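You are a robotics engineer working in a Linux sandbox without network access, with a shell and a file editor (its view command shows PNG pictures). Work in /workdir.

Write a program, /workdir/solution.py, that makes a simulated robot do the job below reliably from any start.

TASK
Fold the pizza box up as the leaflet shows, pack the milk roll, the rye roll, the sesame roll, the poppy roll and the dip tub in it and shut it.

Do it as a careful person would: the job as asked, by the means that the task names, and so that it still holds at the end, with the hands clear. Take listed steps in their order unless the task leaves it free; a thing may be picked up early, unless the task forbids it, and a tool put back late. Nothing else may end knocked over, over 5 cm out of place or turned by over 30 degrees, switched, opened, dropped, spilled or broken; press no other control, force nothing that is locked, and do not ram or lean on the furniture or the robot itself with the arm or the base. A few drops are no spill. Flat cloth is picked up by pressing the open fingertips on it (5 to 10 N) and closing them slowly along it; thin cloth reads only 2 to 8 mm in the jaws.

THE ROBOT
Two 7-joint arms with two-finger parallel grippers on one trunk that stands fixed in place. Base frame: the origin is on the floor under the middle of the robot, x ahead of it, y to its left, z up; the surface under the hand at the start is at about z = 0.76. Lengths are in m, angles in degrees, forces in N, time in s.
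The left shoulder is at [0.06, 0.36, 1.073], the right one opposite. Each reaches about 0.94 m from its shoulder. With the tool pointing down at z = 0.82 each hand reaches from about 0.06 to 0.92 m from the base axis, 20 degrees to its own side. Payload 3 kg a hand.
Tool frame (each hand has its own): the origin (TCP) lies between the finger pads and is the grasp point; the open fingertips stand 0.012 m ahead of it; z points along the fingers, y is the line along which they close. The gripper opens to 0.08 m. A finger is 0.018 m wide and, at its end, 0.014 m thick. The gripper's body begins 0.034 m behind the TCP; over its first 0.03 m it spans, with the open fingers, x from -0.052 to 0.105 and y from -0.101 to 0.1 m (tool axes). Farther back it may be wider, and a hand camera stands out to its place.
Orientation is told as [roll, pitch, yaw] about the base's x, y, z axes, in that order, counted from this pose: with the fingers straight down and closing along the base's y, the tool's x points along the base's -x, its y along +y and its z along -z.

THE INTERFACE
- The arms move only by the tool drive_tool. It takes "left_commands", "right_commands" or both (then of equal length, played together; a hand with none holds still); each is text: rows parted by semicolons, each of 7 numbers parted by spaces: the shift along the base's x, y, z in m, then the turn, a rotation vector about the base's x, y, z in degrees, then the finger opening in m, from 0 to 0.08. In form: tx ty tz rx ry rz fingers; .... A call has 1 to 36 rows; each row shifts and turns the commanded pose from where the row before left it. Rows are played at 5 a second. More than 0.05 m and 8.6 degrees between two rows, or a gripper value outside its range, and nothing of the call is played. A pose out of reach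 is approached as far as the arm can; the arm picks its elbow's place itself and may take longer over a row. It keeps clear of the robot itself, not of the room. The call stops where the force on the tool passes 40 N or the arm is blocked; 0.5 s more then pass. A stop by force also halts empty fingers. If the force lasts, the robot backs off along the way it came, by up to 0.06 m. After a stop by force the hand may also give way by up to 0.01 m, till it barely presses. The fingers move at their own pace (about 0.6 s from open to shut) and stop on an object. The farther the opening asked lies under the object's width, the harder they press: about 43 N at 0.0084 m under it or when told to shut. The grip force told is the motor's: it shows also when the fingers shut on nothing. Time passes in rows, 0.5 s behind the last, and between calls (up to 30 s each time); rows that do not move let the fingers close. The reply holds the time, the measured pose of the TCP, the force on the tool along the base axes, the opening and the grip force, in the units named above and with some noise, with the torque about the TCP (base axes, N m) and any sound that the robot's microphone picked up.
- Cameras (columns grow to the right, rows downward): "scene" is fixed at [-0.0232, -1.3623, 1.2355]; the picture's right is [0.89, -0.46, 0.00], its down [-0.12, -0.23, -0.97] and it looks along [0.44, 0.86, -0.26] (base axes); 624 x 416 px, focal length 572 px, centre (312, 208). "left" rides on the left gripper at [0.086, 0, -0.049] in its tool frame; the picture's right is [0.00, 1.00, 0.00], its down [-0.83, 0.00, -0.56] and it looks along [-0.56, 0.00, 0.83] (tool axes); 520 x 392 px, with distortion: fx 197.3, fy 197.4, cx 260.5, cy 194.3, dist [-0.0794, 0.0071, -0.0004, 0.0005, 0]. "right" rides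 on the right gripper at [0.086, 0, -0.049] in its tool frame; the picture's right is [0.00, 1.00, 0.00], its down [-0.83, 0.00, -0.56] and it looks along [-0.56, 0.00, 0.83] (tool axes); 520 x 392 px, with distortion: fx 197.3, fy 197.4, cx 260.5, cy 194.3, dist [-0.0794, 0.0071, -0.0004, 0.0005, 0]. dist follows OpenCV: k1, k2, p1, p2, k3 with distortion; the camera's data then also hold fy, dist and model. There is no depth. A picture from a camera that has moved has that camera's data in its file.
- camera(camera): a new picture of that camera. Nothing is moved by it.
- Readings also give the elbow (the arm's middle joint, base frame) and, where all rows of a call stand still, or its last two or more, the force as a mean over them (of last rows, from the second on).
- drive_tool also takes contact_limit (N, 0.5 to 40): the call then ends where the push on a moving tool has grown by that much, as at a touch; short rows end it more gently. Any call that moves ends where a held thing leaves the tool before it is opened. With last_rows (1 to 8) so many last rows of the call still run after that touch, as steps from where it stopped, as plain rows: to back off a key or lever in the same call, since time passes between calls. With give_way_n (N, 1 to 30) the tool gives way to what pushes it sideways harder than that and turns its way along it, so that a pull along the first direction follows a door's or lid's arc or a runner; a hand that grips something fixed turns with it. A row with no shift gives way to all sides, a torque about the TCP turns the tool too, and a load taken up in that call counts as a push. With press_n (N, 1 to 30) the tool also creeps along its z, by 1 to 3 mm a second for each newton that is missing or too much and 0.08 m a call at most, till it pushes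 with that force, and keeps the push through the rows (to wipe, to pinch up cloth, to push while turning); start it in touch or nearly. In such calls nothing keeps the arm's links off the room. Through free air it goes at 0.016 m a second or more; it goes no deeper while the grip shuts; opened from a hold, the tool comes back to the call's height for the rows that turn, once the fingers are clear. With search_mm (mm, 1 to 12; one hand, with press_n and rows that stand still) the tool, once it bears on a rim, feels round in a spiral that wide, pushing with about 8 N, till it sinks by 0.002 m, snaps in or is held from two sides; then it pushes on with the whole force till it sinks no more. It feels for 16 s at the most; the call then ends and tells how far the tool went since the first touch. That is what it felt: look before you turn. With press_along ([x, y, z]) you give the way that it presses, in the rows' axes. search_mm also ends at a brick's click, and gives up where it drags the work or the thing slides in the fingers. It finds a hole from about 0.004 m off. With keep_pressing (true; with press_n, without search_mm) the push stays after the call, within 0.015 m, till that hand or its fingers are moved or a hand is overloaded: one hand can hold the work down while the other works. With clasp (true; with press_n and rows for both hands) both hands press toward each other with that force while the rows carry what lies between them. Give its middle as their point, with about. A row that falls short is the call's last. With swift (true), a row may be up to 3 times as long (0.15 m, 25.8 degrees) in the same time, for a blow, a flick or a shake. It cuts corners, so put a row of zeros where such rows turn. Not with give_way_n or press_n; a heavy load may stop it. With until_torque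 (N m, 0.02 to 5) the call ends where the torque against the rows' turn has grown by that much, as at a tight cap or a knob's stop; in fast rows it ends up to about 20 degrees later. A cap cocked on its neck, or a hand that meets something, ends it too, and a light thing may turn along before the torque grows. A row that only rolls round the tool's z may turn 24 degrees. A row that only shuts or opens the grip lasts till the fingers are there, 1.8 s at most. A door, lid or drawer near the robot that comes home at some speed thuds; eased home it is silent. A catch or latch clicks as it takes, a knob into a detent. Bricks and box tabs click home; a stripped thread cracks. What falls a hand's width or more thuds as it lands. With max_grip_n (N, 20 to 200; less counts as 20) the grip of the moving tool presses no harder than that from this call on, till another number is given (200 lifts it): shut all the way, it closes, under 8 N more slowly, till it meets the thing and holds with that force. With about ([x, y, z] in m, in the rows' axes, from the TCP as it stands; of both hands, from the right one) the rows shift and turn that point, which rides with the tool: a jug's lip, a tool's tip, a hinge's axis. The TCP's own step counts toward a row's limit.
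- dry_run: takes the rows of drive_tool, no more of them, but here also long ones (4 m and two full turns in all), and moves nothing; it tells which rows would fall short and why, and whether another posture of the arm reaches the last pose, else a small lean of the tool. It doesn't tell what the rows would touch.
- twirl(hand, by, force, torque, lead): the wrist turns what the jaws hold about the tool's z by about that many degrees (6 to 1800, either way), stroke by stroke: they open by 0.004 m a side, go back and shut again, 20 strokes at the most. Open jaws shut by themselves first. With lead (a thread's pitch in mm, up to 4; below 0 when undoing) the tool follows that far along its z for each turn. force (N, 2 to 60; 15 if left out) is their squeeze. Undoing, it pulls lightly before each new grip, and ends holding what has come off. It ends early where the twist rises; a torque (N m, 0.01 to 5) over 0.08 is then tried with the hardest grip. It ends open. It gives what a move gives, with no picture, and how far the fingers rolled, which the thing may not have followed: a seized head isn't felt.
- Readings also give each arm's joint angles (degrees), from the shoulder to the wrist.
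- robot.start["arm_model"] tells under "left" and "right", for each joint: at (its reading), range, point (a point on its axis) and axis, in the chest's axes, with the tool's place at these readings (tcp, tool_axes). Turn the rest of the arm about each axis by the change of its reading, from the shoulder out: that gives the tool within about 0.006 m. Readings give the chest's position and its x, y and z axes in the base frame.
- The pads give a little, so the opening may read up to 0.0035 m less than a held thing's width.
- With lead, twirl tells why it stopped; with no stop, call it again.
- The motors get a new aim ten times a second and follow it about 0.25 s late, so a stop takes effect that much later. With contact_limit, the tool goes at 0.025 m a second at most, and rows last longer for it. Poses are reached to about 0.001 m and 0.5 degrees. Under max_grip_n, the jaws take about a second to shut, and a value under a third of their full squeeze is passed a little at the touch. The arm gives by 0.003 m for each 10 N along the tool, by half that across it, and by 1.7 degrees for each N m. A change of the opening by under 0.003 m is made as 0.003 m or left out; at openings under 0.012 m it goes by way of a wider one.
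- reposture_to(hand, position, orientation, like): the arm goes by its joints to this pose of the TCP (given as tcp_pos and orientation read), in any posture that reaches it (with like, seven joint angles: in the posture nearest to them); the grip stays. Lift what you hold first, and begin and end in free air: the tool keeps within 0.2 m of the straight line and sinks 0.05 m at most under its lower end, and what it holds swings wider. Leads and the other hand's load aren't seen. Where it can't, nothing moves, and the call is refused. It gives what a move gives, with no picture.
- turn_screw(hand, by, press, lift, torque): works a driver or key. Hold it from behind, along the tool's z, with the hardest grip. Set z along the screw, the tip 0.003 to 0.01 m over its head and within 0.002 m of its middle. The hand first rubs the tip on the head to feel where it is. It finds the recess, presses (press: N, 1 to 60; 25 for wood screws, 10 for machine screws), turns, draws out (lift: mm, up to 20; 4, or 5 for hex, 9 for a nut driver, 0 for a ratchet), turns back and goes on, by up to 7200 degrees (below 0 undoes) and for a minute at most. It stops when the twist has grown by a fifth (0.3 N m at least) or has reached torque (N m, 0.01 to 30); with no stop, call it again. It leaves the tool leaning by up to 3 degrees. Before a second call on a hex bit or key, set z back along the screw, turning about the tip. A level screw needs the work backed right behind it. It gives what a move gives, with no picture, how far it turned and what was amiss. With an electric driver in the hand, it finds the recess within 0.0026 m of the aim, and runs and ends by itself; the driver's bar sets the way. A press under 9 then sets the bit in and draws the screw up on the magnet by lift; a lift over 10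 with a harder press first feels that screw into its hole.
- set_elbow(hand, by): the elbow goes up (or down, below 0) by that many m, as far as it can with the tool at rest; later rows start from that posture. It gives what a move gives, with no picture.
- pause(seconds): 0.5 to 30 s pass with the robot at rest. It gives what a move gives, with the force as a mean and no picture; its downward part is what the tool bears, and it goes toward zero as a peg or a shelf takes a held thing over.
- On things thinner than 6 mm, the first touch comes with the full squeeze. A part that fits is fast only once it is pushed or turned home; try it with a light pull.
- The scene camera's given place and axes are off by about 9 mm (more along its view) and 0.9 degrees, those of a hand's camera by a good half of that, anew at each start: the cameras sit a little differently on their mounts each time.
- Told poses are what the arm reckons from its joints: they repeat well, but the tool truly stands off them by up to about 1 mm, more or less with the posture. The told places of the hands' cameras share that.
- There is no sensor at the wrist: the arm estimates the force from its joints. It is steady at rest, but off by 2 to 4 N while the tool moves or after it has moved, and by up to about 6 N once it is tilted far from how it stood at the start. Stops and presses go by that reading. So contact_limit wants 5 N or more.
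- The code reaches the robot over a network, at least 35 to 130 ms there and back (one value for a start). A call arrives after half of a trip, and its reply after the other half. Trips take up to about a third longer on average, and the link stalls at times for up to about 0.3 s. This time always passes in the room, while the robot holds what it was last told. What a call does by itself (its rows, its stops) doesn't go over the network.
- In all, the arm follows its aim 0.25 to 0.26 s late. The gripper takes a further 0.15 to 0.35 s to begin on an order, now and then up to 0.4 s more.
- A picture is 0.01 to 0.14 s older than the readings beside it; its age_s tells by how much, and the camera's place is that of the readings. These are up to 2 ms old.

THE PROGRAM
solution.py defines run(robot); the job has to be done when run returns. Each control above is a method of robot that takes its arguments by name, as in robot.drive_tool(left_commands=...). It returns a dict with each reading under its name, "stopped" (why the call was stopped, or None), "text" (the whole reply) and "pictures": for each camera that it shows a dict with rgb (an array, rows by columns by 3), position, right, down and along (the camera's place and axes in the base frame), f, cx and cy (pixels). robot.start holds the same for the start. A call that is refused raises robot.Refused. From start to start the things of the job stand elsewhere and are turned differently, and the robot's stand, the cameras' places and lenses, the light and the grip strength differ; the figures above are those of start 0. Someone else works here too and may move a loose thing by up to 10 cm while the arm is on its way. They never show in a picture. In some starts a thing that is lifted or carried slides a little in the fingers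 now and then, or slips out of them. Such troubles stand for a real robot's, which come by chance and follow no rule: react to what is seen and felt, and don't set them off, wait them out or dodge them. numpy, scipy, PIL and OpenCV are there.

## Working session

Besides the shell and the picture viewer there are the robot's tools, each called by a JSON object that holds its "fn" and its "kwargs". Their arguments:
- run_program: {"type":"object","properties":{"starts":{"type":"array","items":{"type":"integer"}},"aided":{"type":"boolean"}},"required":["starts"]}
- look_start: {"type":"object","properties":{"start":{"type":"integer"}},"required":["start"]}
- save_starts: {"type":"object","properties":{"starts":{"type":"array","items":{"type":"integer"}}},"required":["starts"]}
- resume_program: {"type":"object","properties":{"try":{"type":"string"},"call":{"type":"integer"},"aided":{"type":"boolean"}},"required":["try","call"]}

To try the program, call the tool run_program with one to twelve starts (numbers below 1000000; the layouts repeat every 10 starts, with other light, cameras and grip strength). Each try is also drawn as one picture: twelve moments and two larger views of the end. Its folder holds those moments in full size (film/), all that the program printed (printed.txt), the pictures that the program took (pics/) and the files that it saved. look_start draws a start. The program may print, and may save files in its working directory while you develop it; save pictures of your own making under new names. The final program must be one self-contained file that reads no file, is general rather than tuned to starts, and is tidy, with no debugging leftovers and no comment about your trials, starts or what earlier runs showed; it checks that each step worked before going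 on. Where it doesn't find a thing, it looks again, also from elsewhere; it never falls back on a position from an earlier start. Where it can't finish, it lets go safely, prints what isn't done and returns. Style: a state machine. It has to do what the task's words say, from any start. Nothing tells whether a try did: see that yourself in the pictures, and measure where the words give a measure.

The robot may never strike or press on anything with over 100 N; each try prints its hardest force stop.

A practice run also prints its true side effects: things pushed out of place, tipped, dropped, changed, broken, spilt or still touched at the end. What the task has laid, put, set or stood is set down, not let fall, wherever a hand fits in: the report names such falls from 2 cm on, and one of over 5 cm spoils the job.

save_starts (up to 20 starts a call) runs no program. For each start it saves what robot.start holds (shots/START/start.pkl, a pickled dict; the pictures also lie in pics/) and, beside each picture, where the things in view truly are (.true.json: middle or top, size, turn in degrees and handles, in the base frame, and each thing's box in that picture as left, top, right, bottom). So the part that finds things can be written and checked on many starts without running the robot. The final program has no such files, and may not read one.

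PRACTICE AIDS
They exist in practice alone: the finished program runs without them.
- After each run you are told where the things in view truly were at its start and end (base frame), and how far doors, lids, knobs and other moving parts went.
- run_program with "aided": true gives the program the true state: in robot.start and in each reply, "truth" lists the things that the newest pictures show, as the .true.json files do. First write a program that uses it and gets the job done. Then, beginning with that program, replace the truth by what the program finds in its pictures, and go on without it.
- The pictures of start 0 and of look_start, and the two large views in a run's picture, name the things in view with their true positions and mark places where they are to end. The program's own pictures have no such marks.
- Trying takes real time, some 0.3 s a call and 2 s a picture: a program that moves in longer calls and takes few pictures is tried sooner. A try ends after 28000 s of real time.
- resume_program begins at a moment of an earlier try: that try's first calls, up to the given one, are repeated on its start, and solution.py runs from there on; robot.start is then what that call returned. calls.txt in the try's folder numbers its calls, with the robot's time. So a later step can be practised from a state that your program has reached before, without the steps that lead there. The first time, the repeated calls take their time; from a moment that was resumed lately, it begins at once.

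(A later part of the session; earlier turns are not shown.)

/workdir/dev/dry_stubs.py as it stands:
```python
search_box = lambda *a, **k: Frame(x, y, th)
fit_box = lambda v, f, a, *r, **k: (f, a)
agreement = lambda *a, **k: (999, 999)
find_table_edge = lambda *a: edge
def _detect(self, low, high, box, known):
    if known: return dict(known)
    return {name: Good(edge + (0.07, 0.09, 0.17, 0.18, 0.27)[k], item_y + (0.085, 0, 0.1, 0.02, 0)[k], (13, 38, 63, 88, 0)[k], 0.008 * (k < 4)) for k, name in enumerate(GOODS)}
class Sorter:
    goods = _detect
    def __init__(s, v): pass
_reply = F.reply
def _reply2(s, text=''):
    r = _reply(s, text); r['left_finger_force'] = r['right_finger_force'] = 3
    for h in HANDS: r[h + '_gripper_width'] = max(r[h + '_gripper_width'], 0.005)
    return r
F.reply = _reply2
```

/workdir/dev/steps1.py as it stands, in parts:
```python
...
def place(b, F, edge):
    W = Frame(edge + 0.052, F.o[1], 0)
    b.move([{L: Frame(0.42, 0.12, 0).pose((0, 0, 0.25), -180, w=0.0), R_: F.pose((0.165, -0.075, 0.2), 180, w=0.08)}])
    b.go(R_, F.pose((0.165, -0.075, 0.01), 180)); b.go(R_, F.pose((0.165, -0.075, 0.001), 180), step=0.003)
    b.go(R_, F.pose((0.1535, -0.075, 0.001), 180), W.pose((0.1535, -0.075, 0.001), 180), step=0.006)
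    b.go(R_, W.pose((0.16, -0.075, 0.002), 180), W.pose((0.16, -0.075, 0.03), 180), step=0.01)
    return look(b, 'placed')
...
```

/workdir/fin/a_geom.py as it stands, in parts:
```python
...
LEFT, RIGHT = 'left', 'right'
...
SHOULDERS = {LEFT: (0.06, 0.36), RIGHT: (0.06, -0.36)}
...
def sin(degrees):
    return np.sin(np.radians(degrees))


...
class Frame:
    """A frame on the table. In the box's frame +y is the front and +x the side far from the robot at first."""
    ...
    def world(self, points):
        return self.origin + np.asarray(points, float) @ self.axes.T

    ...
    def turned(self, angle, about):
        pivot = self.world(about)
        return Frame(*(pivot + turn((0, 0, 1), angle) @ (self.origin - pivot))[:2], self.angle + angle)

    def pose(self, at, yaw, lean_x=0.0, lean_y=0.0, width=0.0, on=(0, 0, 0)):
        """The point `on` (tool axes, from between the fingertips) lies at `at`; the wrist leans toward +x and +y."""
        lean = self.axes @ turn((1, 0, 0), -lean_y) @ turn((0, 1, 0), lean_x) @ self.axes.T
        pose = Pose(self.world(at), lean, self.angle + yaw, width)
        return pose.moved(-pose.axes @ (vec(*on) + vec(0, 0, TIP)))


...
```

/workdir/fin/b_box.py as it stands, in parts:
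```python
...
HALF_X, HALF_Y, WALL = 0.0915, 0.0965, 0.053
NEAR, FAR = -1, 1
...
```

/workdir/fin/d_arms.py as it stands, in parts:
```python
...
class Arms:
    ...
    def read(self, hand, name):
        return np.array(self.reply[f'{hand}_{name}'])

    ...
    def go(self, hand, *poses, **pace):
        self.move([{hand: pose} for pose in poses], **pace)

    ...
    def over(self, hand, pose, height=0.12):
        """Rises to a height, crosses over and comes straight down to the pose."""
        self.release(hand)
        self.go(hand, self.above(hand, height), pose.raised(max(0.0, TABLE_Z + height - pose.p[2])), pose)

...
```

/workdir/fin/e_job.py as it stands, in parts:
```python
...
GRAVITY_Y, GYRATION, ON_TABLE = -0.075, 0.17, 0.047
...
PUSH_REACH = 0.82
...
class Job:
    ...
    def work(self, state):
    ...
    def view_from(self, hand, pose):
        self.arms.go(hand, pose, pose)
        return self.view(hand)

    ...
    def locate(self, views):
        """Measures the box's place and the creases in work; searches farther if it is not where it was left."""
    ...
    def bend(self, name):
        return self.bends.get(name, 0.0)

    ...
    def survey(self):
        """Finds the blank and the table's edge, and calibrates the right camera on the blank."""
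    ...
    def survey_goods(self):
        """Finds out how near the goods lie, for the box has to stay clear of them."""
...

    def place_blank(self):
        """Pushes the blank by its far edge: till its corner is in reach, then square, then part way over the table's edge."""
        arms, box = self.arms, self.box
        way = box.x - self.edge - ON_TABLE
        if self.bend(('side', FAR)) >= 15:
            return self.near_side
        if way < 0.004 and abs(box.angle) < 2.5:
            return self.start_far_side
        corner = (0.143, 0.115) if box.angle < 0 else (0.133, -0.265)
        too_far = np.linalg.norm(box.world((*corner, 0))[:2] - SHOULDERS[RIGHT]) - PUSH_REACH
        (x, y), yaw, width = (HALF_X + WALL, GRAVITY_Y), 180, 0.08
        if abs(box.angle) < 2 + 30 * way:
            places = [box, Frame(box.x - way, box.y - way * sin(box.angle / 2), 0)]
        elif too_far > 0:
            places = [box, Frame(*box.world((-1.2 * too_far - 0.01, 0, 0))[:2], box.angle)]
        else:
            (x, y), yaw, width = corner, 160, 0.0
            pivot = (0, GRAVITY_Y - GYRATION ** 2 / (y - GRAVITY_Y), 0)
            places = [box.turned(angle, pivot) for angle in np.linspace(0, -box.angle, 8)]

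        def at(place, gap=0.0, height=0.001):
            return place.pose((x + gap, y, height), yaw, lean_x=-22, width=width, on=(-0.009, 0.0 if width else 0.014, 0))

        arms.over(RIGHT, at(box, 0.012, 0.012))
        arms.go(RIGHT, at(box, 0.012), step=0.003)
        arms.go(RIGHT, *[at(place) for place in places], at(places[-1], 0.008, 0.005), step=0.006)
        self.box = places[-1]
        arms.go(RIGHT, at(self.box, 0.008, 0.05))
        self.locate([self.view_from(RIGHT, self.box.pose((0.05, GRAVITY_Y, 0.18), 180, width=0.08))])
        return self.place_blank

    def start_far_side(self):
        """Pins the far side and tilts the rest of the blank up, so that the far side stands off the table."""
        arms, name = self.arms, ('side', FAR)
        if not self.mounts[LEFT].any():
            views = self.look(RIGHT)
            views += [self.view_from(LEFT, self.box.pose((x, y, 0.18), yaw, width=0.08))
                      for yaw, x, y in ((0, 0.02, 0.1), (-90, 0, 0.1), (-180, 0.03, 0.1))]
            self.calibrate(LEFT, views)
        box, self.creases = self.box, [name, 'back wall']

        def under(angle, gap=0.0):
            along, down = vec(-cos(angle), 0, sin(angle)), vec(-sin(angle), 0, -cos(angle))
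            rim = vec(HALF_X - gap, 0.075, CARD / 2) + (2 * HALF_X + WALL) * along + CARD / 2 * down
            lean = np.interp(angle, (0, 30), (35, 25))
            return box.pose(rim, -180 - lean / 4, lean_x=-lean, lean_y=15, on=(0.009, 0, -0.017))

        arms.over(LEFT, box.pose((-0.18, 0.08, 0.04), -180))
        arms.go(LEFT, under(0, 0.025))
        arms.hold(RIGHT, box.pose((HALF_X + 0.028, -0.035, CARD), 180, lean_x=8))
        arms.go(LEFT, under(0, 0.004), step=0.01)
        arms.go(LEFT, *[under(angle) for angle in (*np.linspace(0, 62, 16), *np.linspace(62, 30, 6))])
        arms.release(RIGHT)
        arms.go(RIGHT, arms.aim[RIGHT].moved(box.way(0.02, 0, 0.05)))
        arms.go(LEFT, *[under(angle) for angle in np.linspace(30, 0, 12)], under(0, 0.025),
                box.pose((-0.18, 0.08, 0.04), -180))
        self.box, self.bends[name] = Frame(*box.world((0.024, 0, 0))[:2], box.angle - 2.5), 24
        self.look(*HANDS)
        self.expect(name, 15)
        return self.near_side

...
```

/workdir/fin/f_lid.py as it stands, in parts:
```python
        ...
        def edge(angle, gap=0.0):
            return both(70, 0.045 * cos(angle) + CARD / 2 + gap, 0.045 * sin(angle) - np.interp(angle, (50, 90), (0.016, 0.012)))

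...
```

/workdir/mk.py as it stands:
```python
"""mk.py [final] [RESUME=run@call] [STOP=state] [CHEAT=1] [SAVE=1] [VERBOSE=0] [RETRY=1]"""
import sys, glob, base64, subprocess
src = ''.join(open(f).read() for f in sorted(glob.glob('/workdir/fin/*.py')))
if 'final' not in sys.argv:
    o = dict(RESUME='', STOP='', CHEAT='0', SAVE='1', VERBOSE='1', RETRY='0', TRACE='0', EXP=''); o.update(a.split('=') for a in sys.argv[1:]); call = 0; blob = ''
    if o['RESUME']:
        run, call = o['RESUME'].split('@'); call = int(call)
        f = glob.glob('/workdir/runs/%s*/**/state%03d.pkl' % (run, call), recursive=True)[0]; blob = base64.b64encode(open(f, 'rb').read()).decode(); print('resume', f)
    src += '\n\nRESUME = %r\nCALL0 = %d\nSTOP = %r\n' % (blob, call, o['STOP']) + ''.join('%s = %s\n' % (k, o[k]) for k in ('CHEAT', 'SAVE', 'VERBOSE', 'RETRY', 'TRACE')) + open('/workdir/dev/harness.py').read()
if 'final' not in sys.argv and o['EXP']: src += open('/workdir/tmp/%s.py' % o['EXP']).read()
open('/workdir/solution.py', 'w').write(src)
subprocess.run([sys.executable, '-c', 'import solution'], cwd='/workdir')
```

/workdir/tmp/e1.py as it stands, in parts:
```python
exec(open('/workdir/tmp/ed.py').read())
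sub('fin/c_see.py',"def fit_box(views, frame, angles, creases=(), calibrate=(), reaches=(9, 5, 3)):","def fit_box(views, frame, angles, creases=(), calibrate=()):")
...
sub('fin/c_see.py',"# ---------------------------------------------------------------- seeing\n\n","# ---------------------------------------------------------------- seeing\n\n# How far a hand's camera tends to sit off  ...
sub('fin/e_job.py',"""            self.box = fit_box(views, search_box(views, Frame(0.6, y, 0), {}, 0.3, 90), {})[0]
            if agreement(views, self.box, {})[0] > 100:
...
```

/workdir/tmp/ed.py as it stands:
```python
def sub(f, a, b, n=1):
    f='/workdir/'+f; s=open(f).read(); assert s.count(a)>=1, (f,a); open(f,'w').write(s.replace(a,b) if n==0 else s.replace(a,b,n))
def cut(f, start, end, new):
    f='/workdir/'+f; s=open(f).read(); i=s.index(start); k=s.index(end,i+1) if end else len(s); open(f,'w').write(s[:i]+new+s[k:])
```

```bash
cd /workdir && cat fin/g_pack.py fin/h_shut.py dev/harness.py; ls runs | tail -8
```

```text
    # ------------------------------------------------------------ packing

    def spot(self, name):
        x, y, yaw = SPOTS[name]
        return Good(*self.box.world((x, y, 0))[:2], self.box.angle + yaw, CARD)

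    def sight(self, pose, reach):
        """Looks from a pose, notes the goods within a reach of it, and tells whether the next good is among them."""
        view = self.view_from(LEFT, pose)
        low, high = (np.clip(pose.p[:2] + way * reach, (self.edge, -1), (self.edge + 0.36, 1)) for way in (-1, 1))
        found = Sorter(view).goods(low, high, self.box if self.folded else None, self.goods)
        self.goods.update({name: good for name, good in found.items() if name not in self.packed})
        return self.good in found

    def sight_box(self):
        return self.sight(self.box.pose((0, -0.025, 0.125), -90, width=0.08), 0.13)

    def lies_well(self):
        """Whether the good lies at its spot, clear of where the wings and the flap come down."""
        x, y, _ = self.box.local(self.goods[self.good].origin)
        return np.hypot(*(vec(x, y) - SPOTS[self.good][:2])) < 0.011 and abs(x) < 0.063 and y < 0.06

    def find_good(self):
        """Chooses the next good. If its place is not known, looks for it in the box and over the table."""
        self.good = next((name for name in GOODS if name not in self.packed), None)
        if self.good is None:
            return self.raise_lid
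        self.arms.go(LEFT, self.arms.above(LEFT, 0.12))
        posts = [BASE.pose((self.edge + x, self.goods_y + y, 0.2), 0, width=JAWS)
                 for x, y in ((0.14, 0.05), (0.25, 0.0), (0.2, 0.2), (0.1, -0.05), (0.27, -0.15))]
        if self.good in self.goods or self.sight_box() or any(self.sight(post, 0.22) for post in posts):
            return self.grasp
        raise Failed(f'the {self.good} is not seen')

    def grasp_yaw(self):
        """The yaw that meets two flat sides of the good and leaves the hand most room."""
        good = self.goods[self.good]
        others = [other.origin for name, other in self.goods.items() if name != self.good]
        yaws = np.arange(-180, 46, 15) if self.good == TUB else good.angle % 90 + np.arange(-270, 1, 90)

        def merit(yaw):
            hand = Frame(good.x, good.y, yaw)
            fingers = hand.world([(x, y, 0) for x in (-0.009, 0.009) for y in (-0.052, -0.034, 0.034, 0.052)])
            body = hand.world([(0.055, 0, 0), (-0.11, 0, 0)] + [(x, y, 0) for x in (-0.025, 0.025) for y in (-0.1, 0.1)])
            room = [0.012, self.edge + 0.335 - body[:, 0].max()]
            room += [np.linalg.norm(fingers - other, axis=1).min() - 0.029 for other in others]
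            walls = np.abs(np.abs(self.box.local(fingers)[:, :2] / (HALF_X, HALF_Y)).max(1) - 1) * HALF_X
            return min(*room, walls.min() - 0.008) - 2e-5 * abs(yaw + 45)

        return max((yaw for yaw in yaws if -200 < yaw < 70), key=merit)

    def grasp(self):
        """Comes down over the good in stages, looking again at each, and shuts the fingers till they feel it."""
        arms, yaw = self.arms, 0.0

        def over(height):
            return BASE.pose((*self.goods[self.good].origin[:2], height), yaw, width=JAWS)

        def lost():
            del self.goods[self.good]
            return self.find_good

        if not (self.sight_box() if self.goods[self.good].floor == CARD else self.sight(over(0.12), 0.13)):
            return lost()
        if self.lies_well():
            self.packed.append(self.good)
            return self.find_good
        before, yaw = self.goods[self.good], self.grasp_yaw()
        arms.go(LEFT, over(0.075))
        seen = any(self.sight(over(height), 0.13) for height in (0.075 if before.floor == CARD else 0.05, 0.09, 0.12))
        if not seen or np.linalg.norm(self.goods[self.good].origin - before.origin) > 0.006:
            arms.go(LEFT, arms.above(LEFT, 0.075))
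            return self.grasp
        arms.go(LEFT, over(arms.aim[LEFT].p[2] - TABLE_Z - TIP), over(self.goods[self.good].floor + GRIP_HEIGHT), step=0.012)
        for width in GRIPS:
            arms.wait(LEFT, width)
            if arms.squeeze(LEFT) > FELT:
                self.in_hand = True
                return self.stow
            arms.wait(LEFT, JAWS)
        raise Failed(f'the fingers do not feel the {self.good}')

    def set_down(self, place):
        """Carries the good just over the walls and sets it down."""
        arms, width = self.arms, self.arms.aim[LEFT].width
        yaw, low = wrap(2 * place.angle, -120) / 2, place.floor + GRIP_HEIGHT + 0.002

        def at(height, opening=width):
            return BASE.pose((place.x, place.y, height), yaw, width=opening)

        arms.go(LEFT, arms.above(LEFT, 0.08), at(0.08), step=0.025)
        arms.go(LEFT, at(low), step=0.012)
        self.in_hand = False
        arms.go(LEFT, *[at(low, 0.058)] * 3, at(0.075, 0.058), step=0.015)

    def stow(self):
        """Lifts the good and, unless it has stayed behind, sets it down at its spot. The next look tells whether it lies there."""
        arms = self.arms
        arms.go(LEFT, arms.above(LEFT, 0.08), step=0.015)
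        if self.sight(arms.aim[LEFT], 0.012) and arms.squeeze(LEFT) < FELT:
            self.in_hand = False
            return self.grasp
        self.set_down(self.spot(self.good))
        self.goods[self.good] = self.spot(self.good)
        return self.grasp

    # ------------------------------------------------------------ shutting

    def at_front(self, y, z, width=0.0, lean=35):
        """The left fingers, slanting down onto a point before the box."""
        return self.box.pose((0, y, z), -90, lean_y=lean, width=width, on=(-0.009, 0, 0))

    def astride(self, angle):
        """The right hand with one finger on the lid and the other behind the back wall."""
        y = -0.0985 + ASTRIDE * cos(40)
        z = WALL + 0.0006 + (CARD / 2 + (y + HALF_Y) * cos(angle)) / sin(angle)
        return self.box.pose((0, y, z), 0, lean_y=-40, width=ASTRIDE, on=(0, ASTRIDE / 2, 0))

    def raise_lid(self):
        """The right hand pushes the back wall upright and the lid over, while the left one keeps the box from sliding."""
        arms = self.arms
        self.creases = ['back wall', 'lid']
        self.look(*HANDS)
        box, start, sprung = self.box, self.bend('back wall'), self.bend('lid')

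        def push(back, angle, u, lean=45, yaw=90):
            lid = fold({'back wall': back, 'lid': angle})['lid']
            tips = lid.at(u) - BASE.pose(lid.origin, yaw, lean_y=-lean).axes[:, 1] * (ASTRIDE / 2 + 0.007)
            return against(box, lid, tips, yaw, lean_y=-lean, width=ASTRIDE)

        if sprung < 25:
            path = [push(back, 0, 0.172) for back in np.linspace(start, 88, 14)] + [push(88, 0, u) for u in np.linspace(0.16, 0.06, 8)]
            legs, end = np.linspace((0, 0.058, 45), (46, 0.058, 40), 12), 50
        else:
            path = [push(back, sprung, 0.012) for back in np.linspace(start, 90, 14)]
            legs, end = np.linspace((sprung, 0.012, 45), (54, 0.056, 30), 12), 63
        path += [push(90.5, *leg) for leg in legs] + [push(90.5, *legs[-1], yaw) for yaw in np.linspace(90, 0, 13)]
        behind = path[0].moved(box.way(0, -0.06, -0.01))
        arms.repose(RIGHT, box.pose((0, box.local(behind.p)[1], 0.22), 90))
        arms.move([{LEFT: self.at_front(0.13, 0.14, 0.07), RIGHT: behind.moved(box.way(0, -0.01, 0.06))},
                   {LEFT: self.at_front(0.11, 0.048, 0.07), RIGHT: behind}])
        arms.move([{LEFT: self.at_front(0.098, 0.048, 0.07), RIGHT: behind.toward(path[0], 0.8)}], step=0.01)
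        arms.go(RIGHT, *path, self.astride(end))
        arms.go(LEFT, self.at_front(0.15, 0.06, 0.07))
        self.bends.update({'back wall': 90, 'lid': end})
        return self.tuck_flap

    def tuck_flap(self):
        """The left fingers' side pushes the flap's edge in; the right hand lowers the lid till the edge slips behind the wall."""
        arms = self.arms
        _, y, z = fold({**self.bends, 'lid': AJAR})['flap'].at(0.0455)
        arms.go(LEFT, self.at_front(0.16, 0.14, lean=0))
        arms.go(RIGHT, self.astride(AJAR), step=0.002)
        arms.go(LEFT, self.at_front(y + 0.02, z - 0.01, lean=0))
        arms.go(LEFT, self.at_front(y + 0.0065, z - 0.014, lean=0), self.at_front(0.0835, 0.0595, lean=0), step=0.005)
        arms.go(RIGHT, self.astride(88), step=0.001)
        # A short slide along the edge frees it, should it stick to the fingers.
        arms.go(LEFT, arms.aim[LEFT].moved(self.box.way(0.008, 0, 0)), step=0.002)
        arms.go(LEFT, self.at_front(0.096, 0.062, lean=0), self.at_front(0.096, 0.1, lean=0), step=0.01)
        self.bends.update({'lid': 86, 'flap': 40})
        view = self.view_from(LEFT, self.box.pose((0, 0.03, 0.14), -90))
        before_wall = self.box.world([(x, 0.116, 0.06) for x in np.linspace(-0.05, 0.05, 11)])
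        flap_is_outside = np.median(tints(view.sample(view.rgb, view.project(before_wall)[None]))[..., 0]) > 0.3
        return self.tuck_flap if flap_is_outside else self.press_lid

    def press_lid(self):
        """Presses the lid down flush, takes both hands away and looks whether it stays shut."""
        arms = self.arms

        def on_top(height):
            return self.box.pose((0, 0.06, height), -90, lean_y=10)

        arms.go(LEFT, on_top(0.115))
        arms.go(LEFT, on_top(0.056), on_top(0.056), step=0.005)
        arms.go(LEFT, on_top(0.1), step=0.01)
        arms.go(RIGHT, arms.aim[RIGHT].moved(self.box.way(0, -0.03, 0.04)))
        self.bends.update({'back wall': 88, 'lid': 92, 'flap': 88})
        self.look(*HANDS)
        if self.bend('back wall') + self.bend('lid') < 174:
            self.bends['flap'] = 35
            raise Failed('the lid stands open')
        return None


def run(robot):
    job = Job(robot)
    job.work(job.survey)


# ================================================================ development harness
import pickle, base64, time, traceback
TRUE_NAMES = {'right side': ('side', NEAR), 'left side': ('side', FAR), 'right lid wing': ('wing', NEAR), 'left lid wing': ('wing', FAR), 'lid flap': 'flap',
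              'right front ear': ('ear', NEAR, FRONT), 'right back ear': ('ear', NEAR, BACK), 'left front ear': ('ear', FAR, FRONT), 'left back ear': ('ear', FAR, BACK)}
PIV = {'right side': (-.0915, 0), 'left side': (.0915, 0), 'front wall': (0, .0965), 'back wall': (0, -.0965)}
def short(k):
    return ''.join(w[0] for w in k.split()) if isinstance(k, str) and ' ' in k else k if isinstance(k, str) else k[0][0] + 'nf'[k[1] > 0] + ('BF'[k[2] > 0] if len(k) > 2 else '')
def true_box(T):
    T = {k.replace('pizza box ', ''): t for k, t in T.items()}
    bends = {TRUE_NAMES.get(k, k): t['now'] for k, t in T.items() if 'now' in t}
    t = T.get('pizza box')
    if not t: return None, bends
    th = wrap(t['yaw'] - 180)
    A = np.array([(0, 0)] + [PIV[k] for k in PIV if k in T], float); B = np.array([t['centre'][:2]] + [T[k]['pivot'][:2] for k in PIV if k in T]); a, c = A - A.mean(0), B - B.mean(0)
    if len(A) > 2: th = 0.4 * th + 0.6 * np.degrees(np.arctan2((a[:, 0] * c[:, 1] - a[:, 1] * c[:, 0]).sum(), (a * c).sum()))
    return Frame(*(B.mean(0) - turn((0, 0, 1), th)[:2, :2] @ A.mean(0)), th), bends
class Spy:
    def __init__(s, robot): s.r, s.T, s.n, s.start, s.Refused = robot, {}, CALL0, robot.start, robot.Refused; s.felt = []; s.hand = LEFT
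    def __getattr__(s, name):
        def call(**kw):
            try: r = getattr(s.r, name)(**kw); s.n += 1
            except s.Refused as e: print('   ! refused', s.n, s.job.state, name, kw.get('hand'), str(e)[:100], [s.job.arms.reply[h + '_joint angles'] for h in HANDS]); raise
            if name == 'camera': s.T.update({t['name']: t for t in r.get('truth', [])})
            else: s.T = {}
            if name == 'pause': s.felt.append('%.1f/%.1f' % (r[s.hand + '_gripper_width'] * 1000, r[s.hand + '_finger_force']))
            if r.get('stopped'): print('   -' if 'left the tool' in r['stopped'] and s.job.state in ('grasp', 'exp', 'inner_wall', 'square_wings') else '   !', s.n, s.job.state, r['stopped'][:90])
            for l in r['text'].split('\n'):
                if 'out of reach' in l: print('   !', s.n, l[:200])
                if l.startswith('heard') and 'click' not in l: print('   ~', s.n, l[:80])
            return r
        return call
_squeeze = Arms.squeeze
def squeeze(self, hand):
    self.robot.felt = []; self.robot.hand = hand; r = _squeeze(self, hand)
    print('   feel %.1f %.1f/%.1f' % (self.aim[hand].width * 1000, self.read(hand, 'gripper_width') * 1000, self.read(hand, 'finger_force')), *self.robot.felt, '= %.2f' % r); return r
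Arms.squeeze = squeeze
class Dev(Job):
    def view(self, hand):
        v = Job.view(self, hand)
        if SAVE and hand == LEFT and self.state in ('survey_goods', 'find_good', 'grasp', 'stow', 'tuck_flap'):
            pickle.dump({'view': (v.hand, v.picture, v.spheres, v.mount.copy()), 'true': {k: t for k, t in self.robot.T.items() if k in GOODS}, 'box': self.box and vars(self.box), 'edge': self.edge, 'state': self.state, 'good': self.good, 'packed': list(self.packed), 'hand': (self.arms.aim[LEFT].p, self.arms.aim[LEFT].yaw)}, open('goods%03d.pkl' % self.robot.n, 'wb'))
        return v
    def calibrate(self, hand, views): self.logged(lambda: Job.calibrate(self, hand, views), views, [], True)
    def locate(self, views): self.logged(lambda: Job.locate(self, views), views, self.creases)
    def logged(self, call, views, creases, calibrate=False):
        before = (self.box, dict(self.bends)); error = None
        try: call()
        except Failed as e: error = e
        F, bends = true_box(self.robot.T); ag = '%d/%d' % agreement(views, self.box, self.bends)
        if SAVE: pickle.dump({'views': [(v.hand, v.picture, v.spheres, v.mount.copy()) for v in views], 'before': (vars(before[0]), before[1]), 'creases': list(creases), 'true': F and vars(F), 'bends': bends, 'state': self.state}, open('look%03d.pkl' % self.robot.n, 'wb'))
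        if F:
            e = F.local(self.box.origin) * 1000
            print('   look %d (%.3f %.3f %.1f) err %.1f %.1f %.1f %s |' % (self.robot.n, F.x, F.y, F.angle, e[0], e[1], self.box.angle - F.angle, ag), ' '.join('%s %.0f/%s' % (short(k), self.bends.get(k, 0), '%.0f' % bends[k] if k in bends else '?') for k in creases))
            if CHEAT == 1 and not calibrate: self.box = F; self.bends.update(bends); error = None
        else: print('   look %d (%.3f %.3f %.1f) %s |' % (self.robot.n, self.box.x, self.box.y, self.box.angle, ag), ' '.join('%s %.0f' % (short(k), self.bends.get(k, 0)) for k in creases))
        if error: raise error
    def sight(self, pose, reach):
        old = dict(self.goods); R = Job.sight(self, pose, reach); found = self.goods[self.good] if R else None
        if self.state == 'stow':
            if R: print('   ! stayed behind', self.robot.n, self.good)
            return R
        t = self.robot.T.get(self.good); true = t and Good(*t['centre'][:2], t['yaw'], round(t['foot_top_z'][0] - TABLE_Z, 4))
        if true and self.good in old and self.state == 'grasp' and np.linalg.norm(true.origin - old[self.good].origin) > 0.02: print('   moved', self.good, np.round((true.origin - old[self.good].origin)[:2] * 1000), true.floor, 'hand z', round(self.arms.aim[LEFT].p[2] - 0.772, 3))
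        if true: print('   see', self.robot.n, self.good, found and '%s yaw %.0f floor %.3f/%.3f' % (np.round((found.origin - true.origin)[:2] * 1000), wrap(4 * (found.angle - true.angle)) / 4, found.floor, true.floor), 'lies %s tilt %.0f' % (np.round((self.box.local(true.origin)[:2] - SPOTS[self.good][:2]) * 1000), t['tilt']) if abs(self.box.local(true.origin)[1]) < .09 else '')
        else: print('   see', self.robot.n, self.good, bool(found), len(self.goods))
        return R
    def peek(self, tag, cameras=('scene', LEFT)):
        if not VERBOSE: return
        if self.state == 'stow':
            self.view(LEFT); t = self.robot.T.get(self.good); a = self.arms.aim[LEFT]
            return print('   peek', self.robot.n, tag, t and np.round(a.axes.T @ (t['centre'] - a.p) * 1000), t and t['tilt'], self.arms.read(LEFT, 'gripper_width'), self.arms.read(LEFT, 'finger_force'))
        for c in cameras: self.robot.camera(camera=c)
        F, b = true_box(self.robot.T); print('   peek', self.robot.n, tag, F and np.round(self.box.local(F.origin)[:2] * 1000), F and round(F.angle - self.box.angle, 1), ' '.join('%s %.0f' % (short(k), b[k]) for k in (['back wall', 'lid', 'flap'] + WINGS if self.locked else self.creases) if k in b), np.round(self.arms.read(LEFT, 'contact_force')), np.round(self.arms.read(RIGHT, 'contact_force')))
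    def step(self, state):
        self.state = state.__name__
        pickle.dump({'state': self.state, 'job': {k: v for k, v in vars(self).items() if k not in ('robot', 'arms', 'box', 'goods')}, 'goods': {k: (g.x, g.y, g.angle, g.floor) for k, g in self.goods.items()}, 'grips': self.arms.grips, 'box': self.box and (self.box.x, self.box.y, self.box.angle),
                     'aim': {h: (p.p, p.lean, p.yaw, p.width) for h, p in self.arms.aim.items()}, 'holds': self.arms.holds, 'reply': {k: v for k, v in self.arms.reply.items() if k not in ('pictures', 'truth')}}, open('state%03d.pkl' % self.robot.n, 'wb'))
        print('@%d %s' % (self.robot.n, self.state))
        if self.state == STOP: return None
        try: return state(self)
        except Failed as e:
            if RETRY: raise
            print('   FAILED', e); return None
STATES = 'survey survey_goods place_blank start_far_side near_side far_side back_ears front_ears square_sides front_wall inner_wall lock_tabs back_wall flap wings square_wings turn_back find_good grasp stow raise_lid tuck_flap press_lid'.split()
def _wrap(name):
    def state(self): return self.step(getattr(Job, name))
    state.__name__ = name; setattr(Dev, name, state)
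for _name in STATES: _wrap(_name)
import builtins
LOG = []
def print(*a):
    LOG.append(' '.join(map(str, a))); open('log.txt', 'a').write(LOG[-1] + '\n')
    if RESUME or any(k in LOG[-1] for k in ('FAILED', 'EXPECT', '   !', '   ~', 'moved', 'not done')) or LOG[-1][0] not in ' @': builtins.print(LOG[-1])
def run(robot):
    spy = Spy(robot)
    if RESUME:
        S = pickle.loads(base64.b64decode(RESUME)); spy.start = S['reply']; job = Dev(spy); vars(job).update(S['job']); job.box = S['box'] and Frame(*S['box'])
        job.arms.aim = {h: Pose(*p) for h, p in S['aim'].items()}; job.arms.holds = S['holds']; job.arms.grips = S.get('grips', set()); job.goods = {k: Good(*g) for k, g in S.get('goods', {}).items()}; state = getattr(job, S['state'])
    else: job = Dev(spy); state = job.survey
    spy.job = job
    if TRACE:
        play = job.arms.play
        def traced(hands, path):
            done = 0
            if len(path) < 12: return play(hands, path)
            for i in range(0, len(path), TRACE):
                done += play(hands, path[i:i + TRACE])
                if job.arms.reply['stopped']: break
                job.peek('%s %d/%d w %.4f %.4f' % (''.join(h[0] for h in hands), done, len(path), *[job.arms.read(h, 'gripper_width') for h in HANDS]), ('scene', hands[0]))
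            return done
        job.arms.play = traced
    if 'exp' in globals(): job.state = 'exp'; return exp(job)
    job.work(state)
089_start1038
089_start1039
089_start21
090_start1034
091_start1034
092_start1041
092_start1046
092_start1049
```

```bash
cd /workdir && cp -r fin tmp/fin_before_place && python - <<'E'
exec(open('/workdir/tmp/ed.py').read())
f='fin/e_job.py'
s=open(f).read()
a=s.index("    def place_blank(self):"); b=s.index("    def start_far_side(self):")
new='''    def place_blank(self):
        """Pushes the blank by its edges: till a corner is in reach, then square, then part way over the table's edge."""
        arms, box = self.arms, self.box
        way = box.x - self.edge - ON_TABLE
        if self.bend(('side', FAR)) >= 15:
            return self.near_side
        if way < 0.004 and abs(box.angle) < 2.5:
            return self.start_far_side

        def squaring(side):
            """The corner on this side whose push squares the blank, and the places that it goes through."""
            x, y = (0.143, 0.115) if side * box.angle < 0 else (0.133, -0.265)
            pivot = (0, GRAVITY_Y - GYRATION ** 2 / (y - GRAVITY_Y), 0)
            return side, (x, y), 0.0, [box.turned(angle, pivot) for angle in np.linspace(0, -box.angle, 8)]

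        def sliding(goal):
            return FAR, (HALF_X + WALL, GRAVITY_Y), 0.08, [box, goal]

        side, (x, y), width, places = squaring(FAR)
        too_far = np.linalg.norm(box.world((x, y, 0))[:2] - SHOULDERS[RIGHT]) - PUSH_REACH
        if abs(box.angle) < 2 + 30 * way:
            side, (x, y), width, places = sliding(Frame(box.x - way, box.y - way * sin(box.angle / 2), 0))
        elif places[-1].x < self.edge + ON_TABLE - 0.012:
            side, (x, y), width, places = squaring(NEAR)
        elif too_far > 0:
            side, (x, y), width, places = sliding(Frame(*box.world((-1.2 * too_far - 0.01, 0, 0))[:2], box.angle))

        def at(place, gap=0.0, height=0.001):
            return place.pose((side * (x + gap), y, height), 90 + 90 * side - (0 if width else 20), lean_x=-22 * side,
                              width=width, on=(-0.009, 0.0 if width else 0.014, 0))

        arms.over(RIGHT, at(box, 0.012, 0.012))
        arms.go(RIGHT, at(box, 0.012), step=0.003)
        arms.go(RIGHT, *[at(place) for place in places], at(places[-1], 0.008, 0.005), step=0.006)
        self.box = places[-1]
        arms.go(RIGHT, at(self.box, 0.008, 0.05))
        self.locate([self.view_from(RIGHT, self.box.pose((0.05, GRAVITY_Y, 0.18), 180, width=0.08))])
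        return self.place_blank

'''
open(f,'w').write(s[:a]+new+s[b:])
E
cat dev/dry.py | head -60; cat > tmp/x15.py <<'E'

def exp(job):
    """Forces the near-corner push once by pretending that the table ends farther out."""
    job.survey(); job.survey_goods(); edge = job.edge
    job.edge = job.box.x - 0.02
    job.place_blank(); job.edge = edge
    job.work(job.place_blank)
E
```

```text
"""Kinematic dry run of the job on the layouts."""
import sys, glob, io, contextlib; sys.path.insert(0, '/workdir/dev')
import fake, kin, pickle
exec(''.join(open(f).read() for f in sorted(glob.glob('/workdir/fin/*.py'))))
LAY = [(.604,-.255,2,.4,.03),(.627,-.153,-15,.4,.11),(.549,-.22,23,.35,.085),(.608,-.288,9,.4,.062),(.563,-.32,16,.4,-.012),(.717,-.247,4,.5,.09),(.552,-.187,-30,.35,.14),(.586,-.151,9.3,.4,.129),(.614,-.148,5,.4,.132),(.676,-.15,15,.5,.117)]
class V:
    rgb = None
    def sample(s, *a): return np.ones((1, 11, 3))
    def project(s, p): return np.zeros((11, 2))
class Dry(Job):
    def view(self, hand): return V()
    def locate(self, views): pass
    def calibrate(self, hand, views): self.mounts[hand][0] = 1e-9
class F(fake.Fake):
    def reply(s, text=''): return fake.Fake.reply(s, 'click')
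exec(open('/workdir/dev/dry_stubs.py').read())
import os
exec(os.environ.get('SET', ''))
for i in map(int, sys.argv[1]):
    x, y, th, edge, item_y = LAY[i]; s = pickle.load(open(f'/workdir/shots/{i}/start.pkl', 'rb'))
    r = F(edge, {h: s[h + '_joint angles'] for h in HANDS}); r.trace = os.environ.get('TRACE', ''); r.verbose = len(sys.argv) > 2; job = Dry(r); state = job.survey; print('== layout', i)
    again = [a.split('>') for a in os.environ.get('AGAIN', '').split()]
    while state:
        name = state.__name__; state = state(); o = io.StringIO()
        if again and name == again[0][0]: state = getattr(job, again.pop(0)[1]); job.recover(); print('again', state.__name__)
        with contextlib.redirect_stdout(o): r.report(name)
        if len(sys.argv) > 2 or not o.getvalue().strip().endswith('|'): print(o.getvalue().strip())
    print('time', r.t)
```

```bash
cd /workdir && python dev/dry.py 26 && python mk.py EXP=x15 STOP=start_far_side VERBOSE=0 RETRY=1 && sed -i 's/^def print(\*a):/def print(*a):/' solution.py
```

```text
== layout 2
inner_wall   | gap=-3(hand/hand inner_wall+27)
lock_tabs    | gap=7(hand/hand look+8<lock_tabs+21)
flap         | ml=8(j4 flap+13)
time 750.40000000002
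== layout 6
inner_wall   | gap=-3(hand/hand inner_wall+27)
lock_tabs    | gap=7(hand/hand look+8<lock_tabs+21)
flap         | ml=8(j4 flap+13)
time 750.00000000002
```

{"fn": "run_program", "kwargs": {"starts": [1046,1042,1044,1041], "aided": true}}

```text
start 1046: the program ran to its end; ended at 78 s after 36 calls; force stops 0; side effects: none; picture: runs/093_start1046/film.png
truly, at the start (base frame, m): pizza box middle [0.552, -0.187, 0.761], turned 150.0 degrees; milk roll middle [0.435, 0.242, 0.782], turned -88.0 degrees; pizza box inside top [0.551, -0.189, 0.763], turned 150.0 degrees; rye roll middle [0.439, 0.158, 0.781], turned -63.0 degrees; sesame roll middle [0.521, 0.246, 0.781], turned -38.0 degrees; poppy roll middle [0.525, 0.162, 0.781], turned -13.0 degrees; dip tub middle [0.625, 0.14, 0.773], turned -90.0 degrees; pizza box leaflet middle [0.78, 0.26, 0.893], turned -75.0 degrees; pizza box back wall middle [0.491, -0.295, 0.761], turned to -0.0 degrees (shut 90.0, open 0.0); pizza box right side middle [0.449, -0.129, 0.761], turned to 0.0 degrees (shut 90.0, open 0.0); pizza box right back ear middle [0.389, -0.236, 0.761], turned to 0.0 degrees (shut 90.0, open 0.0); pizza box left side middle [0.655, -0.246, 0.761], turned to 0.0 degrees (shut 90.0, open 0.0); pizza box left back ear middle [0.595, -0.352, 0.761], turned to 0.0 degrees (shut 90.0, open 0.0); bread board middle [0.48, 0.202, 0.764], turned -88.0 degrees; pizza box front wall middle [0.613, -0.08, 0.761], turned to -0.0 degrees (shut 90.0, open 0.0); pizza box lid middle [0.433, -0.397, 0.761], turned to 0.0 degrees (shut 90.0, open 0.0)
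truly, at the end (base frame, m): pizza box middle [0.397, -0.184, 0.762], turned -179.0 degrees; milk roll middle [0.435, 0.242, 0.782], turned -88.0 degrees; pizza box inside top [0.397, -0.185, 0.763], turned -179.0 degrees; rye roll middle [0.439, 0.158, 0.781], turned -63.0 degrees; sesame roll middle [0.521, 0.246, 0.781], turned -38.0 degrees; poppy roll middle [0.525, 0.162, 0.781], turned -13.0 degrees; dip tub middle [0.625, 0.14, 0.773], turned -90.0 degrees; pizza box back wall middle [0.399, -0.307, 0.762], turned to -0.0 degrees (shut 90.0, open 0.0); pizza box left back ear middle [0.517, -0.304, 0.762], turned to 0.1 degrees (shut 90.0, open 0.0); pizza box left side middle [0.515, -0.181, 0.762], turned to -0.1 degrees (shut 90.0, open 0.0); pizza box right back ear middle [0.281, -0.309, 0.762], turned to 0.0 degrees (shut 90.0, open 0.0); pizza box lid middle [0.402, -0.425, 0.762], turned to 0.0 degrees (shut 90.0, open 0.0); pizza box right side middle [0.279, -0.186, 0.761], turned to 0.0 degrees (shut 90.0, open 0.0); pizza box left lid wing middle [0.51, -0.426, 0.762], turned to 0.0 degrees (shut 90.0, open 0.0); pizza box front wall middle [0.394, -0.06, 0.762], turned to 0.0 degrees (shut 90.0, open 0.0); pizza box left front ear middle [0.512, -0.059, 0.762], turned to 0.1 degrees (shut 90.0, open 0.0)
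truly, parts that move: pizza box back wall turns from 90 (shut) to 0 (open) degrees: -0 at the start, -0 to -0 on the way, -0 at the end; pizza box right side turns from 90 (shut) to 0 (open) degrees: 0 at the start, 0 to 0 on the way, 0 at the end; pizza box right back ear turns from 90 (shut) to 0 (open) degrees: 0 at the start, 0 to 0 on the way, 0 at the end; pizza box left side turns from 90 (shut) to 0 (open) degrees: 0 at the start, -0.1 to 0 on the way, -0.1 at the end; pizza box left back ear turns from 90 (shut) to 0 (open) degrees: 0 at the start, 0 to 0.1 on the way, 0.1 at the end; pizza box front wall turns from 90 (shut) to 0 (open) degrees: -0 at the start, -0 to 0.1 on the way, 0 at the end; pizza box lid turns from 90 (shut) to 0 (open) degrees: 0 at the start, 0 to 0 on the way, 0 at the end; pizza box right front ear turns from 90 (shut) to 0 (open) degrees: -0 at the start, -0 to 0.1 on the way, 0.1 at the end

start 1042: the program ran to its end; ended at 80 s after 37 calls; force stops 0; side effects: none; picture: runs/093_start1042/film.png
truly, at the start (base frame, m): pizza box middle [0.549, -0.22, 0.761], turned -157.0 degrees; milk roll middle [0.437, 0.172, 0.782], turned -90.0 degrees; pizza box inside top [0.55, -0.221, 0.763], turned -157.0 degrees; rye roll middle [0.437, 0.088, 0.781], turned -65.0 degrees; sesame roll middle [0.523, 0.172, 0.781], turned -40.0 degrees; poppy roll middle [0.523, 0.088, 0.781], turned -15.0 degrees; dip tub middle [0.62, 0.086, 0.773], turned -82.0 degrees; pizza box leaflet middle [0.78, 0.21, 0.893], turned -75.0 degrees; pizza box front wall middle [0.501, -0.107, 0.761], turned to -0.0 degrees (shut 90.0, open 0.0); pizza box right side middle [0.441, -0.266, 0.761], turned to 0.0 degrees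 (shut 90.0, open 0.0); pizza box wall top middle [0.489, -0.079, 0.761], turned to -0.0 degrees (shut 90.0, open 0.0); pizza box right front ear middle [0.392, -0.154, 0.761], turned to -0.0 degrees (shut 90.0, open 0.0); pizza box inner wall middle [0.477, -0.052, 0.761], turned to -0.0 degrees (shut 90.0, open 0.0); pizza box left side middle [0.658, -0.173, 0.761], turned to 0.0 degrees (shut 90.0, open 0.0); pizza box left front ear middle [0.609, -0.061, 0.761], turned to -0.0 degrees (shut 90.0, open 0.0); pizza box back wall middle [0.598, -0.333, 0.761], turned to -0.0 degrees (shut 90.0, open 0.0)
truly, at the end (base frame, m): pizza box middle [0.395, -0.217, 0.762], turned -179.0 degrees; milk roll middle [0.437, 0.172, 0.782], turned -90.0 degrees; pizza box inside top [0.396, -0.218, 0.763], turned -179.0 degrees; rye roll middle [0.437, 0.088, 0.781], turned -65.0 degrees; sesame roll middle [0.523, 0.172, 0.781], turned -40.0 degrees; poppy roll middle [0.523, 0.088, 0.781], turned -15.0 degrees; dip tub middle [0.62, 0.086, 0.773], turned -82.0 degrees; pizza box back wall middle [0.398, -0.34, 0.762], turned to -0.0 degrees (shut 90.0, open 0.0); pizza box left back ear middle [0.516, -0.337, 0.762], turned to -0.0 degrees (shut 90.0, open 0.0); pizza box left side middle [0.514, -0.214, 0.762], turned to -0.1 degrees (shut 90.0, open 0.0); pizza box lid middle [0.4, -0.458, 0.762], turned to 0.0 degrees (shut 90.0, open 0.0); pizza box right back ear middle [0.28, -0.342, 0.761], turned to 0.0 degrees (shut 90.0, open 0.0); pizza box left lid wing middle [0.508, -0.459, 0.762], turned to 0.0 degrees (shut 90.0, open 0.0); pizza box right side middle [0.277, -0.219, 0.761], turned to -0.0 degrees (shut 90.0, open 0.0); pizza box front wall middle [0.393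, -0.093, 0.762], turned to -0.0 degrees (shut 90.0, open 0.0); pizza box left front ear middle [0.511, -0.092, 0.762], turned to 0.1 degrees (shut 90.0, open 0.0)
truly, parts that move: pizza box front wall turns from 90 (shut) to 0 (open) degrees: -0 at the start, -0 to -0 on the way, -0 at the end; pizza box right side turns from 90 (shut) to 0 (open) degrees: 0 at the start, -0.1 to 0 on the way, -0 at the end; pizza box wall top turns from 90 (shut) to 0 (open) degrees: -0 at the start, -0 to -0 on the way, 0 at the end; pizza box right front ear turns from 90 (shut) to 0 (open) degrees: -0 at the start, -0 to -0 on the way, 0 at the end; pizza box inner wall turns from 90 (shut) to 0 (open) degrees: -0 at the start, -0 to -0 on the way, -0 at the end; pizza box left side turns from 90 (shut) to 0 (open) degrees: 0 at the start, -0.1 to 0 on the way, -0.1 at the end; pizza box left front ear turns from 90 (shut) to 0 (open) degrees: -0 at the start, -0 to 0.1 on the way, 0.1 at the end; pizza box back wall turns from 90 (shut) to 0 (open) degrees: -0 at the start, -0 to -0 on the way, -0 at the end
   ! 26 right hand out of reach, approached as far as the arm can: row 20 (row 20: joint 3, 7 at its end (1 is at the shoulder); short by 0.008 m and 1.0 degrees)
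place_blank: out of reach

start 1044: the program ran to its end; ended at 76 s after 35 calls; force stops 0; side effects: none; picture: runs/093_start1044/film.png
truly, at the start (base frame, m): pizza box middle [0.563, -0.32, 0.761], turned -164.0 degrees; milk roll middle [0.487, 0.072, 0.782], turned -90.0 degrees; pizza box inside top [0.564, -0.322, 0.763], turned -164.0 degrees; rye roll middle [0.487, -0.012, 0.781], turned -65.0 degrees; sesame roll middle [0.573, 0.072, 0.781], turned -40.0 degrees; poppy roll middle [0.573, -0.012, 0.781], turned -15.0 degrees; dip tub middle [0.666, -0.011, 0.773], turned -77.0 degrees; pizza box right side middle [0.449, -0.352, 0.761], turned to 0.0 degrees (shut 90.0, open 0.0); pizza box right front ear middle [0.417, -0.234, 0.761], turned to -0.0 degrees (shut 90.0, open 0.0); pizza box right back ear middle [0.483, -0.47, 0.761], turned to 0.0 degrees (shut 90.0, open 0.0); bread board middle [0.53, 0.03, 0.764], turned -90.0 degrees; pizza box front wall middle [0.53, -0.201, 0.761], turned to -0.0 degrees (shut 90.0, open 0.0); pizza box back wall middle [0.596, -0.439, 0.761], turned to -0.0 degrees (shut 90.0, open 0.0); pizza box wall top middle [0.522, -0.172, 0.761], turned to -0.0 degrees (shut 90.0, open 0.0); pizza box inner wall middle [0.514, -0.144, 0.761], turned to 0.0 degrees (shut 90.0, open 0.0); pizza box left side middle [0.677, -0.288, 0.761], turned to 0.0 degrees (shut 90.0, open 0.0)
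truly, at the end (base frame, m): pizza box middle [0.447, -0.322, 0.762], turned -178.0 degrees; milk roll middle [0.487, 0.072, 0.782], turned -90.0 degrees; pizza box inside top [0.447, -0.324, 0.763], turned -178.0 degrees; rye roll middle [0.487, -0.012, 0.781], turned -65.0 degrees; sesame roll middle [0.573, 0.072, 0.781], turned -40.0 degrees; poppy roll middle [0.573, -0.012, 0.781], turned -15.0 degrees; dip tub middle [0.666, -0.011, 0.773], turned -77.0 degrees; pizza box back wall middle [0.45, -0.446, 0.762], turned to -0.0 degrees (shut 90.0, open 0.0); pizza box left back ear middle [0.568, -0.442, 0.762], turned to 0.0 degrees (shut 90.0, open 0.0); pizza box left side middle [0.565, -0.319, 0.762], turned to -0.1 degrees (shut 90.0, open 0.0); pizza box lid middle [0.453, -0.564, 0.762], turned to 0.0 degrees (shut 90.0, open 0.0); pizza box right back ear middle [0.332, -0.448, 0.761], turned to 0.0 degrees (shut 90.0, open 0.0); pizza box left lid wing middle [0.561, -0.564, 0.762], turned to 0.0 degrees (shut 90.0, open 0.0); pizza box right side middle [0.329, -0.326, 0.761], turned to -0.0 degrees (shut 90.0, open 0.0); pizza box front wall middle [0.443, -0.199, 0.762], turned to 0.0 degrees (shut 90.0, open 0.0); pizza box left front ear middle [0.561, -0.197, 0.762], turned to 0.0 degrees (shut 90.0, open 0.0)
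truly, parts that move: pizza box right side turns from 90 (shut) to 0 (open) degrees: 0 at the start, -0.1 to 0 on the way, -0 at the end; pizza box right front ear turns from 90 (shut) to 0 (open) degrees: -0 at the start, -0 to -0 on the way, 0 at the end; pizza box right back ear turns from 90 (shut) to 0 (open) degrees: 0 at the start, 0 to 0 on the way, 0 at the end; pizza box front wall turns from 90 (shut) to 0 (open) degrees: -0 at the start, -0 to -0 on the way, 0 at the end; pizza box back wall turns from 90 (shut) to 0 (open) degrees: -0 at the start, -0 to -0 on the way, -0 at the end; pizza box wall top turns from 90 (shut) to 0 (open) degrees: -0 at the start, -0 to -0 on the way, 0 at the end; pizza box inner wall turns from 90 (shut) to 0 (open) degrees: 0 at the start, 0 to 0 on the way, -0 at the end; pizza box left side turns from 90 (shut) to 0 (open) degrees: 0 at the start, -0.1 to 0 on the way, -0.1 at the end
   ! 24 right hand out of reach, approached as far as the arm can: row 8 (row 8: joint 1, 3, 7 at its end (1 is at the shoulder); short by 0.022 m and 1.0 degrees)
place_blank: out of reach

start 1041: the program ran to its end; ended at 62 s after 30 calls; force stops 0; side effects: none; picture: runs/093_start1041/film.png
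truly, at the start (base frame, m): pizza box middle [0.627, -0.153, 0.761], turned 165.0 degrees; milk roll middle [0.487, 0.222, 0.782], turned -90.0 degrees; pizza box inside top [0.627, -0.155, 0.763], turned 165.0 degrees; rye roll middle [0.487, 0.138, 0.781], turned -65.0 degrees; sesame roll middle [0.573, 0.222, 0.781], turned -40.0 degrees; poppy roll middle [0.573, 0.138, 0.781], turned -15.0 degrees; dip tub middle [0.671, 0.11, 0.773], turned -81.0 degrees; pizza box back wall middle [0.596, -0.273, 0.761], turned to -0.0 degrees (shut 90.0, open 0.0); pizza box left side middle [0.741, -0.183, 0.761], turned to 0.0 degrees (shut 90.0, open 0.0); pizza box left back ear middle [0.711, -0.302, 0.761], turned to 0.0 degrees (shut 90.0, open 0.0); pizza box right side middle [0.513, -0.124, 0.761], turned to 0.0 degrees (shut 90.0, open 0.0); pizza box right back ear middle [0.482, -0.242, 0.761], turned to 0.0 degrees (shut 90.0, open 0.0); pizza box lid middle [0.567, -0.387, 0.761], turned to 0.0 degrees (shut 90.0, open 0.0); pizza box front wall middle [0.658, -0.034, 0.761], turned to -0.0 degrees (shut 90.0, open 0.0); pizza box left lid wing middle [0.67, -0.417, 0.761], turned to 0.0 degrees (shut 90.0, open 0.0); pizza box left front ear middle [0.772, -0.064, 0.761], turned to -0.0 degrees (shut 90.0, open 0.0)
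truly, at the end (base frame, m): pizza box middle [0.447, -0.151, 0.762], turned -179.0 degrees; milk roll middle [0.487, 0.222, 0.782], turned -90.0 degrees; pizza box inside top [0.447, -0.152, 0.763], turned -179.0 degrees; rye roll middle [0.487, 0.138, 0.781], turned -65.0 degrees; sesame roll middle [0.573, 0.222, 0.781], turned -40.0 degrees; poppy roll middle [0.573, 0.138, 0.781], turned -15.0 degrees; dip tub middle [0.671, 0.11, 0.773], turned -81.0 degrees; pizza box back wall middle [0.448, -0.274, 0.762], turned to -0.0 degrees (shut 90.0, open 0.0); pizza box left back ear middle [0.566, -0.272, 0.762], turned to 0.0 degrees (shut 90.0, open 0.0); pizza box left side middle [0.565, -0.15, 0.762], turned to -0.1 degrees (shut 90.0, open 0.0); pizza box right back ear middle [0.33, -0.274, 0.761], turned to 0.0 degrees (shut 90.0, open 0.0); pizza box lid middle [0.45, -0.392, 0.762], turned to 0.0 degrees (shut 90.0, open 0.0); pizza box right side middle [0.329, -0.152, 0.761], turned to 0.0 degrees (shut 90.0, open 0.0); pizza box left lid wing middle [0.558, -0.394, 0.762], turned to 0.0 degrees (shut 90.0, open 0.0); pizza box front wall middle [0.446, -0.027, 0.762], turned to -0.0 degrees (shut 90.0, open 0.0); pizza box left front ear middle [0.564, -0.027, 0.762], turned to 0.1 degrees (shut 90.0, open 0.0)
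truly, parts that move: pizza box back wall turns from 90 (shut) to 0 (open) degrees: -0 at the start, -0 to -0 on the way, -0 at the end; pizza box left side turns from 90 (shut) to 0 (open) degrees: 0 at the start, -0.1 to 0 on the way, -0.1 at the end; pizza box left back ear turns from 90 (shut) to 0 (open) degrees: 0 at the start, 0 to 0 on the way, 0 at the end; pizza box right side turns from 90 (shut) to 0 (open) degrees: 0 at the start, 0 to 0 on the way, 0 at the end; pizza box right back ear turns from 90 (shut) to 0 (open) degrees: 0 at the start, 0 to 0 on the way, 0 at the end; pizza box lid turns from 90 (shut) to 0 (open) degrees: 0 at the start, 0 to 0 on the way, 0 at the end; pizza box front wall turns from 90 (shut) to 0 (open) degrees: -0 at the start, -0 to -0 on the way, -0 at the end; pizza box left lid wing turns from 90 (shut) to 0 (open) degrees: 0 at the start, 0 to 0 on the way, 0 at the end
```

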